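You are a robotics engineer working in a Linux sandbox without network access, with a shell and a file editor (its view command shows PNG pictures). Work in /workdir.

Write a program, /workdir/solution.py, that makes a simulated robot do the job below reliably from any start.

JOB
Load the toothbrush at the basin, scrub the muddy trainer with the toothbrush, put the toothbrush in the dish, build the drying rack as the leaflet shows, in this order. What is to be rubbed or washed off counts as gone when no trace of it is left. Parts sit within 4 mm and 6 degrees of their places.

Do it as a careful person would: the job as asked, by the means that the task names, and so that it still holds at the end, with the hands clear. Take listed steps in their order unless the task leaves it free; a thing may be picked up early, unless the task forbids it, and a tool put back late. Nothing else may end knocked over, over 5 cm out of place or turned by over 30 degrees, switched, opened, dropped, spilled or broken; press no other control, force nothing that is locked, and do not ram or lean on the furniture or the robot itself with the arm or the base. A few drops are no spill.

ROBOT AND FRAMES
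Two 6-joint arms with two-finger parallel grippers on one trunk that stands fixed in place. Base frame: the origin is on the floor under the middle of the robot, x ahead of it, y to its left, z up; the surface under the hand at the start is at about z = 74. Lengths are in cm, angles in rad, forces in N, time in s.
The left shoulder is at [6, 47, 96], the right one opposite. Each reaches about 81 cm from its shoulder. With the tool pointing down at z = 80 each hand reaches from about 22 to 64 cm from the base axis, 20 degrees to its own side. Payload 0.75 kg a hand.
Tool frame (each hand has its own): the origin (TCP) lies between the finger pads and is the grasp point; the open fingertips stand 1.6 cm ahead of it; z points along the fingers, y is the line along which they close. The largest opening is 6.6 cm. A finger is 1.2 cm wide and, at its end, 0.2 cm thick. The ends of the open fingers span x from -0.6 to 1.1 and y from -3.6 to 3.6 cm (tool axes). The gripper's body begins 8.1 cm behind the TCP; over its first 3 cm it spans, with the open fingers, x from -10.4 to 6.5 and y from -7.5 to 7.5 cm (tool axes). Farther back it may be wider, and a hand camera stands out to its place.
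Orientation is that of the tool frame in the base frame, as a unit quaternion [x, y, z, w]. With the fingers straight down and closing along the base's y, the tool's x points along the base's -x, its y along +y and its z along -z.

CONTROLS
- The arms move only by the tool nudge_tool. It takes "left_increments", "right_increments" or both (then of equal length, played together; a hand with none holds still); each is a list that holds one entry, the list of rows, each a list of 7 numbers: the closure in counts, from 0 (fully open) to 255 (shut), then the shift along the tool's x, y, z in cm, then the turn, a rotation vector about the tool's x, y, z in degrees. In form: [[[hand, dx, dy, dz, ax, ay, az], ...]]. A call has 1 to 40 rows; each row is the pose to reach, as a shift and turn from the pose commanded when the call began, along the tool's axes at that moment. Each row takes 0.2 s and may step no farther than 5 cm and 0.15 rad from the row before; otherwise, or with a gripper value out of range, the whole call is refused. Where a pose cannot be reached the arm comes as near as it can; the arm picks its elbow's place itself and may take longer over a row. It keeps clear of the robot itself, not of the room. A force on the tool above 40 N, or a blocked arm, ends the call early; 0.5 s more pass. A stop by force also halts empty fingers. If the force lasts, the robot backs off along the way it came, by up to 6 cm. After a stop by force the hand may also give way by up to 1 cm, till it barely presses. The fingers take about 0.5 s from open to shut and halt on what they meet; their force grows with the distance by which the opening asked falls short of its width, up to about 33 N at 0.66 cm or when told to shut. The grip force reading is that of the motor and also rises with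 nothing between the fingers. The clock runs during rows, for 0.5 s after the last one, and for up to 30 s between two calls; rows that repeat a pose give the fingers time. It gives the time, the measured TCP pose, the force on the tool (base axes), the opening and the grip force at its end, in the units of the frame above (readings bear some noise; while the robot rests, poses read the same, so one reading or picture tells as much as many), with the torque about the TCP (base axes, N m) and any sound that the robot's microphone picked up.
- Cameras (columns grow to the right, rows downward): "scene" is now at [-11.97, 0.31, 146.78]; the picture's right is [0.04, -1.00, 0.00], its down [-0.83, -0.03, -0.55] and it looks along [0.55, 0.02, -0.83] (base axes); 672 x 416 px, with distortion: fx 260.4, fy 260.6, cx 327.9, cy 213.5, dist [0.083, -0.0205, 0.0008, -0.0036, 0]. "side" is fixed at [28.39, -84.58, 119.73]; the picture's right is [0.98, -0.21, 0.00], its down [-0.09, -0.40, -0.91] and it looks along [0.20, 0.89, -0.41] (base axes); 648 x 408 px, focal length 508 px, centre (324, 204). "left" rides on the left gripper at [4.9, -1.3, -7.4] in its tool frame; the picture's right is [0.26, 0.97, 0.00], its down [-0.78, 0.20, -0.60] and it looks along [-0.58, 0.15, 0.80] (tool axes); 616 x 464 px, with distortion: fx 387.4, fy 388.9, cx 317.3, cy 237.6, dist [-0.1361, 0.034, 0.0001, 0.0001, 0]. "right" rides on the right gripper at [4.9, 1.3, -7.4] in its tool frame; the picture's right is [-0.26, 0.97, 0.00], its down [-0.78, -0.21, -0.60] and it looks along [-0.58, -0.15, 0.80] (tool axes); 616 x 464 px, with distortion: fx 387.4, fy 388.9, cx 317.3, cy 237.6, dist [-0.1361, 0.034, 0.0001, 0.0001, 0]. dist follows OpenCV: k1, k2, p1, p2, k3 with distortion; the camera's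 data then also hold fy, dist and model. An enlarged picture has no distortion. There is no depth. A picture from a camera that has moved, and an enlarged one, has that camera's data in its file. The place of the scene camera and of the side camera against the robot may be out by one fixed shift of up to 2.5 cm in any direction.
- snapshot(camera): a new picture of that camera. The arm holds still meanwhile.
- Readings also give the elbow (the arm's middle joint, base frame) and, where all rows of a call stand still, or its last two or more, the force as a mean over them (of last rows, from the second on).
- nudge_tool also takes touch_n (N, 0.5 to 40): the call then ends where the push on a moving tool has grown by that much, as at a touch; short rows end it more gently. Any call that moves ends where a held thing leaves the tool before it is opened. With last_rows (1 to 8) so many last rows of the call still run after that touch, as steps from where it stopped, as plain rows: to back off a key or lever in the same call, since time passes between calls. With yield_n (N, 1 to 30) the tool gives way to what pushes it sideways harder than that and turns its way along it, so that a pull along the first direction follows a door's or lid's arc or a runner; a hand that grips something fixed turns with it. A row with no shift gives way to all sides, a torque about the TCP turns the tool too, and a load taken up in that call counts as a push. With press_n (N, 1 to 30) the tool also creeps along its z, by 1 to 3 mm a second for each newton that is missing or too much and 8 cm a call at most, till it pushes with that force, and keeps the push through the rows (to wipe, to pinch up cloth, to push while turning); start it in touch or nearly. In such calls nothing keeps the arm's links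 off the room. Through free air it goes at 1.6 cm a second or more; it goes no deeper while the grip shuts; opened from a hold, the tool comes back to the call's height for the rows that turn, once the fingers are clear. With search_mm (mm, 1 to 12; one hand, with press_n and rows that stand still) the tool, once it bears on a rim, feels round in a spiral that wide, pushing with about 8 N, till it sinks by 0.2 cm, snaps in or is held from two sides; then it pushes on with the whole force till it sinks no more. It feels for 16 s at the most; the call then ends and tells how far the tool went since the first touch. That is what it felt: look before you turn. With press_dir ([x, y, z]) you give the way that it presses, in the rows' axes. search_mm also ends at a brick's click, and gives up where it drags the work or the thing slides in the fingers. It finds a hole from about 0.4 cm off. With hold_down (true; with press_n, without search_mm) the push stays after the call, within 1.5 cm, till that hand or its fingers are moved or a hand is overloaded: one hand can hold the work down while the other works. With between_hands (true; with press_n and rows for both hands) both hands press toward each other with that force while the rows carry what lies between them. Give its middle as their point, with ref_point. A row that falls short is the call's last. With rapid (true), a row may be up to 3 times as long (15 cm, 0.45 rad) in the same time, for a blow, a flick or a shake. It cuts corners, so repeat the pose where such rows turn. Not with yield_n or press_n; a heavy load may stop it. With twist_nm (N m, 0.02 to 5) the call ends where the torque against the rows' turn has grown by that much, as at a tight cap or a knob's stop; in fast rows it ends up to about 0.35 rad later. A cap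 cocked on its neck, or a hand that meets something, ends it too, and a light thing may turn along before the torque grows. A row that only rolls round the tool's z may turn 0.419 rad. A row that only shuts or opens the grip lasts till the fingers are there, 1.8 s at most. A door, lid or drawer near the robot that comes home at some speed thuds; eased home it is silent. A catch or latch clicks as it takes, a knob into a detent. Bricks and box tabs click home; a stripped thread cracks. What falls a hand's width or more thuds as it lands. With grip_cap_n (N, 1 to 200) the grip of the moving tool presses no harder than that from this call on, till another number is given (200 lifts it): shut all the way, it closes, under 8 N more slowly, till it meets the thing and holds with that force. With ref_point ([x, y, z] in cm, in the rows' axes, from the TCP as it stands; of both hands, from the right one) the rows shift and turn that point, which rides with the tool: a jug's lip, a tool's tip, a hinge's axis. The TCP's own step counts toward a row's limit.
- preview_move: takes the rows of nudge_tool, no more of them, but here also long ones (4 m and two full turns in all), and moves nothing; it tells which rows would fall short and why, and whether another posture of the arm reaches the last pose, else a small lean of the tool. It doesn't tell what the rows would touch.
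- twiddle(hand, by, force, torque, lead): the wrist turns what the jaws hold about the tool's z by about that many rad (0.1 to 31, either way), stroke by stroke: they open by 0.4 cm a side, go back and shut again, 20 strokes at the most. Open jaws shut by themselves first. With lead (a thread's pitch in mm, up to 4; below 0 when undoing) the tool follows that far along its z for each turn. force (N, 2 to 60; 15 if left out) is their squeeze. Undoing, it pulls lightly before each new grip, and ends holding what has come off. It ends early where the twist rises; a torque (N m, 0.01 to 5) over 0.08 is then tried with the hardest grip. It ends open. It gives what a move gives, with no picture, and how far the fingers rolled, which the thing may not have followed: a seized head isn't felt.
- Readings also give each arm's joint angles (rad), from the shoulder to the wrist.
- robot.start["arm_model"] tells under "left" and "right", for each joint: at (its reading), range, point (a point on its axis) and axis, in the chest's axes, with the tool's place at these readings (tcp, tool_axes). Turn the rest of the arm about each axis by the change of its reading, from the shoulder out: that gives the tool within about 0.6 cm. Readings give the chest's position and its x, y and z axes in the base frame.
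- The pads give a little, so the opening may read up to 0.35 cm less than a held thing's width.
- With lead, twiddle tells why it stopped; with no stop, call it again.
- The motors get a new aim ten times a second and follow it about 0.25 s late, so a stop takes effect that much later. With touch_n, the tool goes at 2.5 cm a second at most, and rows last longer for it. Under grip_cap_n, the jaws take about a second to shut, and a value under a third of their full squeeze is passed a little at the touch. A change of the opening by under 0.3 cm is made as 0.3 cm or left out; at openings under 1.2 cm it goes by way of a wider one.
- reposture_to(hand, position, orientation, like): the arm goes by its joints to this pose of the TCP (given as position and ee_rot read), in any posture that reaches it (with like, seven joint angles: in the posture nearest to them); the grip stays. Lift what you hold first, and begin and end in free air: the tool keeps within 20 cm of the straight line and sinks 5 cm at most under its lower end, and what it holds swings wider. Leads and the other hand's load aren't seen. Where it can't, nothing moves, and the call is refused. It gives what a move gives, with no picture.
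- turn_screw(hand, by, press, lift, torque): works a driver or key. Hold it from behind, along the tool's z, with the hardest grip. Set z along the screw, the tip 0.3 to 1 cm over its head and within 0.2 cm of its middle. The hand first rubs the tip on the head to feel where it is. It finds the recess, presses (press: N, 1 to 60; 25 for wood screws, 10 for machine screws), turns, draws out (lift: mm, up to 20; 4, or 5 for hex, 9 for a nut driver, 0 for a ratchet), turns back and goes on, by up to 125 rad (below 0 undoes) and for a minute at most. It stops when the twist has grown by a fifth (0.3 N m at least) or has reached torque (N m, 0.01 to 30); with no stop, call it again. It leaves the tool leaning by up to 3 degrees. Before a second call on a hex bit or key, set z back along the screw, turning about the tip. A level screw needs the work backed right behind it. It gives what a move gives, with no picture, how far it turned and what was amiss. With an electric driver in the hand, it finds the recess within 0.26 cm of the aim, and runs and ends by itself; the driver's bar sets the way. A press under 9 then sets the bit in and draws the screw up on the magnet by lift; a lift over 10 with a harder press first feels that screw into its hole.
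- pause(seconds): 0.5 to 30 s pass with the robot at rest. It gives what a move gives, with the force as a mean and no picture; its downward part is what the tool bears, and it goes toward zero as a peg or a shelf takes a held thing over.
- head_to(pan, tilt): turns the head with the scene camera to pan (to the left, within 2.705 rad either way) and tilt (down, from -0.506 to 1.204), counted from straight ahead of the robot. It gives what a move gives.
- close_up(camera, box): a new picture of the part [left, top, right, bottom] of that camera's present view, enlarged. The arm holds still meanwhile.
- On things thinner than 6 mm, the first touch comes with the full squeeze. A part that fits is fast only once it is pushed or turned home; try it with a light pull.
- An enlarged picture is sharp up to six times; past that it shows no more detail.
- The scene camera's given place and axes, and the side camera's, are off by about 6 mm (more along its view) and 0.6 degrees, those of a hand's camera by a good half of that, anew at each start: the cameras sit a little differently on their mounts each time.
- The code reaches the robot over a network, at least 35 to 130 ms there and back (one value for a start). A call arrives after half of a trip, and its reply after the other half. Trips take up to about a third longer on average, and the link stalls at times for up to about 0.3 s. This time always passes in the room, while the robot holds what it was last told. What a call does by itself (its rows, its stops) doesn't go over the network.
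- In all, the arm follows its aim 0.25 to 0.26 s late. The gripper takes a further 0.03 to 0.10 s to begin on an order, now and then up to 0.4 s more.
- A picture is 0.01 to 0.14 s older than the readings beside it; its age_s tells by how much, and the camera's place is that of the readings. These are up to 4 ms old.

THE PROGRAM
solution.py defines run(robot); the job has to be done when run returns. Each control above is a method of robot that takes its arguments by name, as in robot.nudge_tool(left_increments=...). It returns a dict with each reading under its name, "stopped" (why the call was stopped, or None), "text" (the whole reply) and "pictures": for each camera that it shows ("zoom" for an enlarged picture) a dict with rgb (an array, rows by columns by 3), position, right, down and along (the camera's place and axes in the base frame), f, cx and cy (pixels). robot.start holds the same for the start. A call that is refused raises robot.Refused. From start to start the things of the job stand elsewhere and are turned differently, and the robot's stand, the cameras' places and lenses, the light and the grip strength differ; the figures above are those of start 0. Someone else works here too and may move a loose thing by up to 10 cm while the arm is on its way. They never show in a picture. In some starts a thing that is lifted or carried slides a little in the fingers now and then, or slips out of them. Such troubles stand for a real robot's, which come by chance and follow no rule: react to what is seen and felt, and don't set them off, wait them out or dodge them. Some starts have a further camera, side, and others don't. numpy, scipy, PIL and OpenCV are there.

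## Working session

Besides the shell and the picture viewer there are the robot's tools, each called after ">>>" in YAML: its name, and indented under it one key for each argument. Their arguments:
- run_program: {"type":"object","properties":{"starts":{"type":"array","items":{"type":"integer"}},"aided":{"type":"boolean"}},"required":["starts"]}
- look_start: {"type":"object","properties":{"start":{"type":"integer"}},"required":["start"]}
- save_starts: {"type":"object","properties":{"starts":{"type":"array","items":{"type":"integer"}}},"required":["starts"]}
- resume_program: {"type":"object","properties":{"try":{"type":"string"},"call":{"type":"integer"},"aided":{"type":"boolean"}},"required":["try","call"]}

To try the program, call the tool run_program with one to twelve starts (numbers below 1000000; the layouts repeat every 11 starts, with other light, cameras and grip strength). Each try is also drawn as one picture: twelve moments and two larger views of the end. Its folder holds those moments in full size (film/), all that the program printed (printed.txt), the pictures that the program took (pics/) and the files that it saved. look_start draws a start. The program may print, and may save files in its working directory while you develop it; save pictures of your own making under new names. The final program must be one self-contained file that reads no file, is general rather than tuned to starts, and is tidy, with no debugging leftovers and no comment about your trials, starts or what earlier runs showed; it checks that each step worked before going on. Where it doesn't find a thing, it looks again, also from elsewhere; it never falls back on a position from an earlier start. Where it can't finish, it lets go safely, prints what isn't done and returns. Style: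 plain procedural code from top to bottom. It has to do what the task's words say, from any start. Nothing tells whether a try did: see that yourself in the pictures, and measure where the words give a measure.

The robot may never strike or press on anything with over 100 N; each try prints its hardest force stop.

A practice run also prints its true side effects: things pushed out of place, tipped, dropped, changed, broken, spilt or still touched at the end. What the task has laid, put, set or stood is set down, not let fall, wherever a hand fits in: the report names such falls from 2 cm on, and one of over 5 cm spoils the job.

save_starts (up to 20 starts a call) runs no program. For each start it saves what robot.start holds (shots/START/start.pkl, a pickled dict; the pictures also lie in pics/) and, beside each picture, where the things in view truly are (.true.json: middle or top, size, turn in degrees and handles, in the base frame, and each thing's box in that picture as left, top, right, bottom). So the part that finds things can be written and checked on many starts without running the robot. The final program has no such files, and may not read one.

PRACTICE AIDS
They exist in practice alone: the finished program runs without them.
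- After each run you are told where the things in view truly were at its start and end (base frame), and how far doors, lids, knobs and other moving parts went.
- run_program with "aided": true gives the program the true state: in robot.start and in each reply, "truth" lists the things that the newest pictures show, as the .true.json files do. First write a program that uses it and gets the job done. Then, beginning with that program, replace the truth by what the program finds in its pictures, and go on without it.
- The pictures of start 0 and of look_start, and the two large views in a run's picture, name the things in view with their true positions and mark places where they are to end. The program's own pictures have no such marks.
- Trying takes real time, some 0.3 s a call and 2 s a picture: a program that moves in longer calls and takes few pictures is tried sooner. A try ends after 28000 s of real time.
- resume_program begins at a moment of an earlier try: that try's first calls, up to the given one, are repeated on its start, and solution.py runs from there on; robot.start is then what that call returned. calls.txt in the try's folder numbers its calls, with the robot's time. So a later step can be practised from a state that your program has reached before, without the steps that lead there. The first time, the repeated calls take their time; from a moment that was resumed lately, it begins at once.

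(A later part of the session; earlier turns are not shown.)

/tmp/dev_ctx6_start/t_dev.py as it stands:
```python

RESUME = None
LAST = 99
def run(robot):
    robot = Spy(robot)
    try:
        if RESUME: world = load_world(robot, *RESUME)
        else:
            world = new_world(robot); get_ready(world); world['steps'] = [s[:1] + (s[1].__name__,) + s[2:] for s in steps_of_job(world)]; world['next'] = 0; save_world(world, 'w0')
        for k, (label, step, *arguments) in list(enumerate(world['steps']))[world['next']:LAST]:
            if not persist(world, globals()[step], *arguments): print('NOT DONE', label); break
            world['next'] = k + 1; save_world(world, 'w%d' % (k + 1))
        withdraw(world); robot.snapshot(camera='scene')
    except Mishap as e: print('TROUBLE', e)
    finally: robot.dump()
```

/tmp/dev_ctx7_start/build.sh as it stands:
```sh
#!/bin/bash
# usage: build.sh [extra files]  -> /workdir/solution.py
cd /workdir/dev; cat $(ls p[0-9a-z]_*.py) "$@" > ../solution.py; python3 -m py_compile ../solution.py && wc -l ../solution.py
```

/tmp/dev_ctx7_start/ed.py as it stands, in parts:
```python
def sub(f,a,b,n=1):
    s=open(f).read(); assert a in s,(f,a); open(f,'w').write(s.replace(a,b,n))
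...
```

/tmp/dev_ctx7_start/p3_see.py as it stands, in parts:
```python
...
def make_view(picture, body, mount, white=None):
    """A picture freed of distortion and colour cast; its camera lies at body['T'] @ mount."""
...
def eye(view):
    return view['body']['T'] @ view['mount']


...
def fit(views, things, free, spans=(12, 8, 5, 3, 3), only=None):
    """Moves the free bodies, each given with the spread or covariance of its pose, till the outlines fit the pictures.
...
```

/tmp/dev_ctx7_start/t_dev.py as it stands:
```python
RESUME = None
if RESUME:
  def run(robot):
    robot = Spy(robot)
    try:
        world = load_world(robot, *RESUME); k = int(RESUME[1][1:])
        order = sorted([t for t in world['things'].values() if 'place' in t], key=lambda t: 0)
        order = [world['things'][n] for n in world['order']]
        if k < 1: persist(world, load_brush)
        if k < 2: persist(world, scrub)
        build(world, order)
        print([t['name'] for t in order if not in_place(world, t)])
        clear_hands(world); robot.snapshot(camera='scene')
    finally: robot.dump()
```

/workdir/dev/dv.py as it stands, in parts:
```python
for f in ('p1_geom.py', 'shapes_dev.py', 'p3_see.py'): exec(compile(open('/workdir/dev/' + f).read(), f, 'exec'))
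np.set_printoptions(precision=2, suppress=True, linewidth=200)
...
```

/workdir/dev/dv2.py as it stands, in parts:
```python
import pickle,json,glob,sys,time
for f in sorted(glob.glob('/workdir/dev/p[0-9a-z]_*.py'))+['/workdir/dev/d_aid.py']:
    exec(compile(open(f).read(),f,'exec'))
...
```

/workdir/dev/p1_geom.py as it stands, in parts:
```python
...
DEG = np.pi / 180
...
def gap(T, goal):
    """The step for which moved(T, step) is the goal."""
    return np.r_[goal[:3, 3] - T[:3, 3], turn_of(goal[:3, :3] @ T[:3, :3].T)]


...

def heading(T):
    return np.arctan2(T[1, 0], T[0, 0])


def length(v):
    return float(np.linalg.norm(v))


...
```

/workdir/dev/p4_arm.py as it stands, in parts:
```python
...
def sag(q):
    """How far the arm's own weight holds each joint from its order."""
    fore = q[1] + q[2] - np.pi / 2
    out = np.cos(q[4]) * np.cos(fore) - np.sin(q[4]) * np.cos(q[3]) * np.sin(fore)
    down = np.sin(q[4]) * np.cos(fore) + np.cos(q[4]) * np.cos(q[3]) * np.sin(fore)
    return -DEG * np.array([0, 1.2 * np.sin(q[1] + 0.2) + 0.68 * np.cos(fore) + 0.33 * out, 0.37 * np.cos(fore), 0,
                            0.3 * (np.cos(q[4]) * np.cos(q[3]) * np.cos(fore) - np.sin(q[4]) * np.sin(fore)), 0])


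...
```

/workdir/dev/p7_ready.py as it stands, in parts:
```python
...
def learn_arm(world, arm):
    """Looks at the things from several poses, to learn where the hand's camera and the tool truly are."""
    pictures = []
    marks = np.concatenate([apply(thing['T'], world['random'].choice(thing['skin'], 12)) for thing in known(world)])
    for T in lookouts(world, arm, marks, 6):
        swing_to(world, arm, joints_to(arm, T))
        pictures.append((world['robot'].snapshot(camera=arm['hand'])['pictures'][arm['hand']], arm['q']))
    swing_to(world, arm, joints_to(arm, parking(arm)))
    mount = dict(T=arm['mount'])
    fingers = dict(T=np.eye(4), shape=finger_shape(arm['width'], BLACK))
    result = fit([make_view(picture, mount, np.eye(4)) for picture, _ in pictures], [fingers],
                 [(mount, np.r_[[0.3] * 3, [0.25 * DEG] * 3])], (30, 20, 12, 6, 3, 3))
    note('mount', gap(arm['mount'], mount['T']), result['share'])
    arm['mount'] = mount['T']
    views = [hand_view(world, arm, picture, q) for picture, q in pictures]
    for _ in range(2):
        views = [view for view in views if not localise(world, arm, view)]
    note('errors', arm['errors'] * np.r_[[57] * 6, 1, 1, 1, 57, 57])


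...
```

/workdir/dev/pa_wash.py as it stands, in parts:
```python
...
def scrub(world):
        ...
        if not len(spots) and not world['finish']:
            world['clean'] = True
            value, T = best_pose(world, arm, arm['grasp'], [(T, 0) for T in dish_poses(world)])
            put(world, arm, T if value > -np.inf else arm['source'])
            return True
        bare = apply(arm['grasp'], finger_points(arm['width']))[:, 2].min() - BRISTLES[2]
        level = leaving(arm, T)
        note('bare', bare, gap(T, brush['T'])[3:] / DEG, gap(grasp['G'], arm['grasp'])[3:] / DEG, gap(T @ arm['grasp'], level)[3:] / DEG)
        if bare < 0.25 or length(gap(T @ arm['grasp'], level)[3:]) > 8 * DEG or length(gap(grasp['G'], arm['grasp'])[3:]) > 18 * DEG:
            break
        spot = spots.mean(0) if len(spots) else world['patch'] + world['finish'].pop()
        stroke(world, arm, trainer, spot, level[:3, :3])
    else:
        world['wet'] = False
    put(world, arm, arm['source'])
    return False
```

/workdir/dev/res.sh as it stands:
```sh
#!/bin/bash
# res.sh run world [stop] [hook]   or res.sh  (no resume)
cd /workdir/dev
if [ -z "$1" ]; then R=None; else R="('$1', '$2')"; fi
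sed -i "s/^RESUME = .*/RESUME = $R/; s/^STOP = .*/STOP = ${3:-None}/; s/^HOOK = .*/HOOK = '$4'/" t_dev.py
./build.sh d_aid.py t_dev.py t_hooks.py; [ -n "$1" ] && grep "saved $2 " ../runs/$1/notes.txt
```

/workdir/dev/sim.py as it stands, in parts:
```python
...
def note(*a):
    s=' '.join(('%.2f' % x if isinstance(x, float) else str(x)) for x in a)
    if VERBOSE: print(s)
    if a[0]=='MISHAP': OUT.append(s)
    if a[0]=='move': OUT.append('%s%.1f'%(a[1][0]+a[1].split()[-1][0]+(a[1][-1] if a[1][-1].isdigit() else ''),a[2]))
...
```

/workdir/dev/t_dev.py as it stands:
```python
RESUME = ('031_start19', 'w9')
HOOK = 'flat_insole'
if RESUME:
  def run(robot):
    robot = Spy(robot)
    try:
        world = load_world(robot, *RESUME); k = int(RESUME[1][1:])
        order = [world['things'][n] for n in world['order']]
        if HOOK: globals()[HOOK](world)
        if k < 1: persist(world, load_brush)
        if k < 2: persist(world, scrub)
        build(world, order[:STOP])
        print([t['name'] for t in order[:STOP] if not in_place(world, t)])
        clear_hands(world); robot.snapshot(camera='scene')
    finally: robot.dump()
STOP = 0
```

```bash
cd /workdir/dev; python3 - <<'E'
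from ed import *
sub('p4_arm.py', """    down = np.sin(q[4]) * np.cos(fore) + np.cos(q[4]) * np.cos(q[3]) * np.sin(fore)
""", "")
sub('p1_geom.py', """def heading(T):
    return np.arctan2(T[1, 0], T[0, 0])


""", "")
open('d_aid.py','a').write("""def heading(T):
    return np.arctan2(T[1, 0], T[0, 0])
""")
sub('p7_ready.py', """    result = fit([make_view(picture, mount, np.eye(4)) for picture, _ in pictures], [fingers],
                 [(mount, np.r_[[0.3] * 3, [0.25 * DEG] * 3])], (30, 20, 12, 6, 3, 3))
    note('mount', gap(arm['mount'], mount['T']), result['share'])
""", """    fit([make_view(picture, mount, np.eye(4)) for picture, _ in pictures], [fingers],
        [(mount, np.r_[[0.3] * 3, [0.25 * DEG] * 3])], (30, 20, 12, 6, 3, 3))
    note('mount', gap(arm['mount'], mount['T']))
""")
sub('pa_wash.py', """        if bare < 0.25 or length(gap(T @ arm['grasp'], level)[3:]) > 8 * DEG or length(gap(grasp['G'], arm['grasp'])[3:]) > 18 * DEG:
            break
""", """        askew, slid = length(gap(T @ arm['grasp'], level)[3:]), length(gap(grasp['G'], arm['grasp'])[3:])
        if bare < 0.25 or askew > 8 * DEG or slid > 18 * DEG:
            break
""")
E
grep -n "heading\|d_aid" dv2.py dv.py sim.py | head; python3 final.py
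```

```text
dv2.py:2:for f in sorted(glob.glob('/workdir/dev/p[0-9a-z]_*.py'))+['/workdir/dev/d_aid.py']:
1899 lines
```

>>> run_program:
  starts: [24,25]

```text
start 24: the program ran to its end; ended at 726 s after 542 calls; force stops 0; side effects: none; picture: runs/033_start24/film.png
truly, at the start (base frame, cm): toothbrush middle [66.1, 49.8, 76.0], turned 18.0 degrees; basin middle [65.3, 29.2, 77.0], turned 82.0 degrees; muddy trainer middle [38.1, 26.1, 79.3], turned -1.0 degrees; dish top [36.4, 51.3, 74.4], turned -89.0 degrees; rack tray middle [42.3, 4.1, 75.4], turned -90.0 degrees; side frame middle [67.7, 9.7, 74.6], turned 97.0 degrees; cross rail middle [40.7, -14.8, 74.9], turned -3.0 degrees; side frame middle [66.3, -11.9, 74.6], turned 89.0 degrees; cross rail middle [40.3, -20.7, 74.9], turned 1.0 degrees; washed trainer middle [38.0, 39.0, 79.3], turned 4.0 degrees; left washed insole middle [37.9, -34.0, 75.8], turned 22.0 degrees; right washed insole middle [42.5, -44.9, 75.8], turned 22.0 degrees; insole ball middle [46.4, -30.7, 75.8], turned to -0.0 degrees (shut -50.0, open 65.0); insole toe middle [51.4, -29.0, 75.8], turned to 0.0 degrees (shut -50.0, open 65.0); insole rest middle [46.2, -37.0, 74.8], turned -68.0 degrees; dish middle [36.4, 51.3, 74.8], turned -89.0 degrees
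truly, at the end (base frame, cm): toothbrush middle [36.5, 51.4, 74.9], turned -178.0 degrees; basin middle [65.3, 29.2, 77.0], turned 82.0 degrees; muddy trainer middle [42.4, -1.6, 80.2], turned 0.0 degrees; dish top [36.3, 51.3, 74.4], turned -89.0 degrees; rack tray middle [42.3, 4.1, 75.4], turned -90.0 degrees; side frame middle [42.3, 17.3, 82.6], turned 90.0 degrees; cross rail middle [48.3, 4.3, 90.2], turned -90.0 degrees; side frame middle [42.4, -9.1, 82.6], turned -90.0 degrees; cross rail middle [36.4, 4.2, 90.2], turned 90.0 degrees; washed trainer middle [42.4, 9.9, 80.2], turned 1.0 degrees; left washed insole middle [37.5, 9.8, 91.0], turned 0.0 degrees; right washed insole middle [37.5, -1.7, 91.0], turned 1.0 degrees; dish middle [36.3, 51.3, 74.8], turned -89.0 degrees
truly, parts that move: insole ball turns from -50 (shut) to 65 (open) degrees: -0 at the start, -14.9 to 14.3 on the way, -13.2 at the end; insole toe turns from -50 (shut) to 65 (open) degrees: 0 at the start, -3.6 to 0.7 on the way, -3.3 at the end; insole toe turns from -50 (shut) to 65 (open) degrees: 0 at the start, 0 to 0 on the way, 0 at the end; insole toe turns from -50 (shut) to 65 (open) degrees: 0 at the start, 0 to 0 on the way, 0 at the end; insole ball turns from -50 (shut) to 65 (open) degrees: -0 at the start, -0 to -0 on the way, -0 at the end; insole ball turns from -50 (shut) to 65 (open) degrees: -0 at the start, -0 to -0 on the way, -0 at the end; insole ball turns from -50 (shut) to 65 (open) degrees: -0.7 at the start, -0.7 to -0.7 on the way, -0.7 at the end; insole ball turns from -50 (shut) to 65 (open) degrees: -14.7 at the start, -14.7 to -14.7 on the way, -14.7 at the end
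Trying again: the frame1 has slipped out of the fingers
All done.

start 25: the program ran to its end; ended at 702 s after 527 calls; force stops 0; side effects: none; picture: runs/033_start25/film.png
truly, at the start (base frame, cm): toothbrush middle [59.8, 50.1, 76.0], turned 4.0 degrees; basin middle [75.0, 34.0, 77.0], turned -52.0 degrees; muddy trainer middle [47.5, 27.0, 79.3], turned 6.0 degrees; dish top [35.9, 53.8, 74.4], turned -79.0 degrees; rack tray middle [43.0, 4.3, 75.4], turned -90.0 degrees; side frame middle [67.1, 10.4, 74.6], turned 88.0 degrees; cross rail middle [38.2, -14.2, 74.9], turned 3.0 degrees; side frame middle [67.0, -9.3, 74.6], turned 90.0 degrees; cross rail middle [42.1, -20.6, 74.9], turned 2.0 degrees; washed trainer middle [40.4, 40.5, 79.3], turned -1.0 degrees; left washed insole middle [33.1, -32.1, 75.8], turned 14.0 degrees; right washed insole middle [35.9, -43.6, 75.8], turned 14.0 degrees; insole ball middle [41.9, -30.1, 75.8], turned to -0.0 degrees (shut -50.0, open 65.0); insole toe middle [47.1, -29.2, 75.8], turned to 0.0 degrees (shut -50.0, open 65.0); insole rest middle [40.8, -36.3, 74.8], turned -76.0 degrees; insole ball middle [44.7, -41.3, 75.8], turned to -0.0 degrees (shut -50.0, open 65.0)
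truly, at the end (base frame, cm): toothbrush middle [35.8, 53.7, 74.9], turned 11.0 degrees; basin middle [75.0, 34.0, 77.0], turned -52.0 degrees; muddy trainer middle [42.9, -1.1, 80.2], turned 0.0 degrees; dish top [35.9, 53.8, 74.4], turned -79.0 degrees; rack tray middle [43.0, 4.3, 75.4], turned -90.0 degrees; side frame middle [43.0, 17.5, 82.6], turned 90.0 degrees; cross rail middle [48.9, 4.3, 90.2], turned 90.0 degrees; side frame middle [43.0, -8.9, 82.6], turned -90.0 degrees; cross rail middle [37.0, 4.4, 90.2], turned 90.0 degrees; washed trainer middle [42.9, 10.0, 80.2], turned 1.0 degrees; left washed insole middle [38.2, 10.1, 91.0], turned 0.0 degrees; right washed insole middle [38.2, -1.5, 91.0], turned -1.0 degrees; dish middle [35.9, 53.8, 74.8], turned -79.0 degrees; insole rest middle [40.8, -36.3, 74.8], turned -76.0 degrees
truly, parts that move: insole ball turns from -50 (shut) to 65 (open) degrees: -0 at the start, -0 to -0 on the way, -0 at the end; insole toe turns from -50 (shut) to 65 (open) degrees: 0 at the start, -3.5 to 1 on the way, -3.2 at the end; insole ball turns from -50 (shut) to 65 (open) degrees: -0 at the start, -0 to -0 on the way, -0 at the end; insole ball turns from -50 (shut) to 65 (open) degrees: -0 at the start, -14.9 to 20.4 on the way, -14.6 at the end; insole toe turns from -50 (shut) to 65 (open) degrees: 0 at the start, 0 to 0 on the way, 0 at the end; insole toe turns from -50 (shut) to 65 (open) degrees: 0 at the start, 0 to 0 on the way, 0 at the end; insole ball turns from -50 (shut) to 65 (open) degrees: -1.2 at the start, -1.2 to -1.2 on the way, -1.2 at the end; insole ball turns from -50 (shut) to 65 (open) degrees: -14.7 at the start, -14.7 to -14.7 on the way, -14.7 at the end
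Trying again: the frame1 isn't seen where it should be
All done.
```

View /workdir/runs/033_start24/film.png

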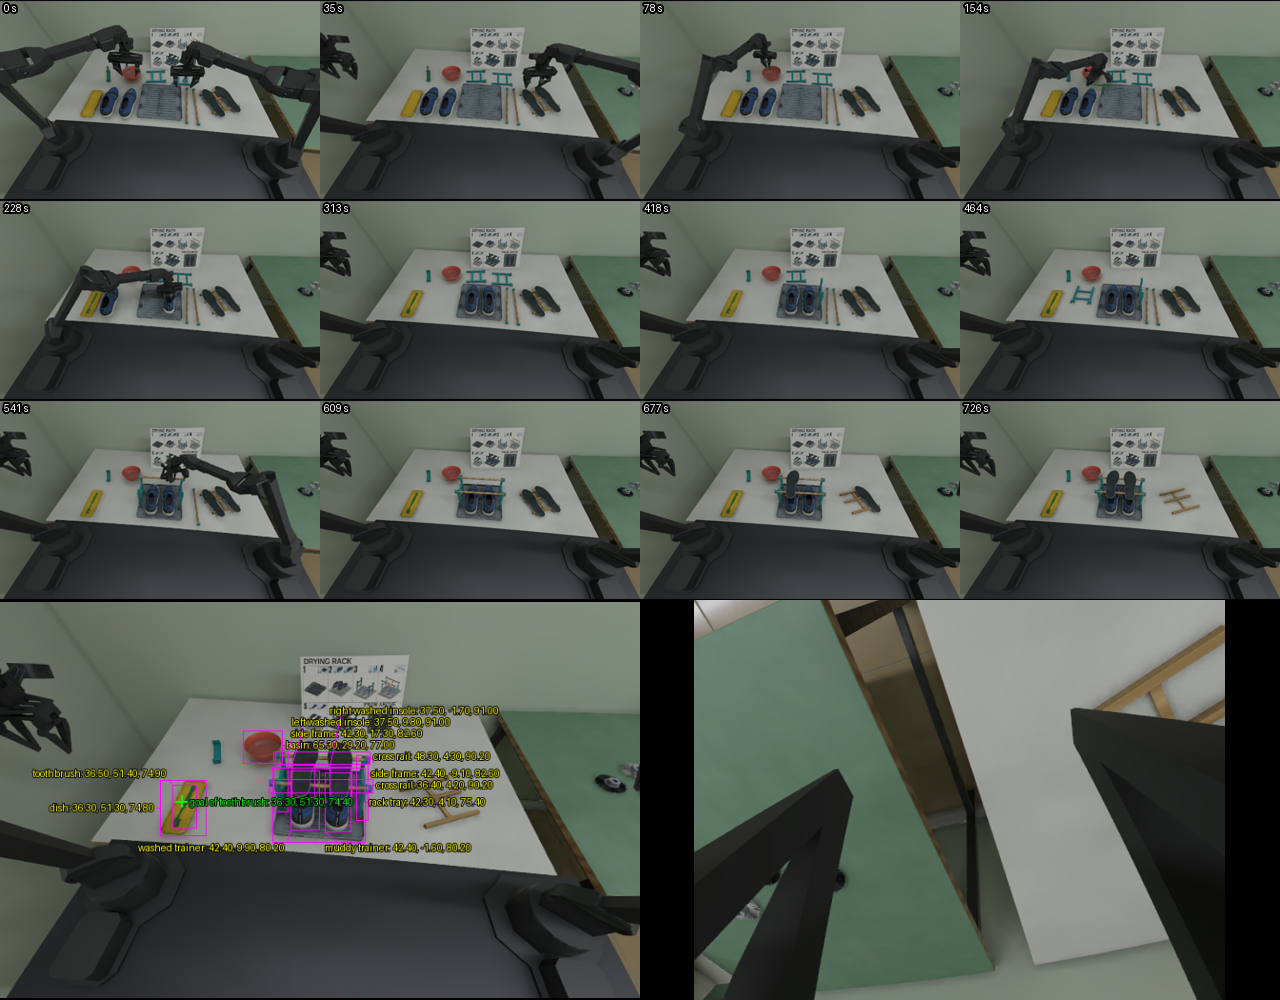

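```bash
cd /workdir; cp solution.py /tmp/solution_033.py; ls runs/033_start24 runs/033_start24/film; ls runs/033_start24/pics | tail -8; cat runs/033_start24/printed.txt
```

```text
runs/033_start24:
calls.txt
film
film.png
pics
printed.txt
solution.py

runs/033_start24/film:
00_0s.png
01_35s.png
02_78s.png
03_154s.png
04_228s.png
05_313s.png
06_418s.png
07_464s.png
08_541s.png
09_609s.png
10_677s.png
11_726s.png
581_zoom.json
581_zoom.png
582_zoom.json
582_zoom.png
583_zoom.json
583_zoom.png
584_zoom.json
584_zoom.png
Trying again: the frame1 has slipped out of the fingers
All done.
```

```bash
cd /workdir/dev; ./res.sh; grep -n "^RESUME\|^HOOK\|^STOP" t_dev.py
```

```text
2078 ../solution.py
1:RESUME = None
2:HOOK = ''
16:STOP = None
```

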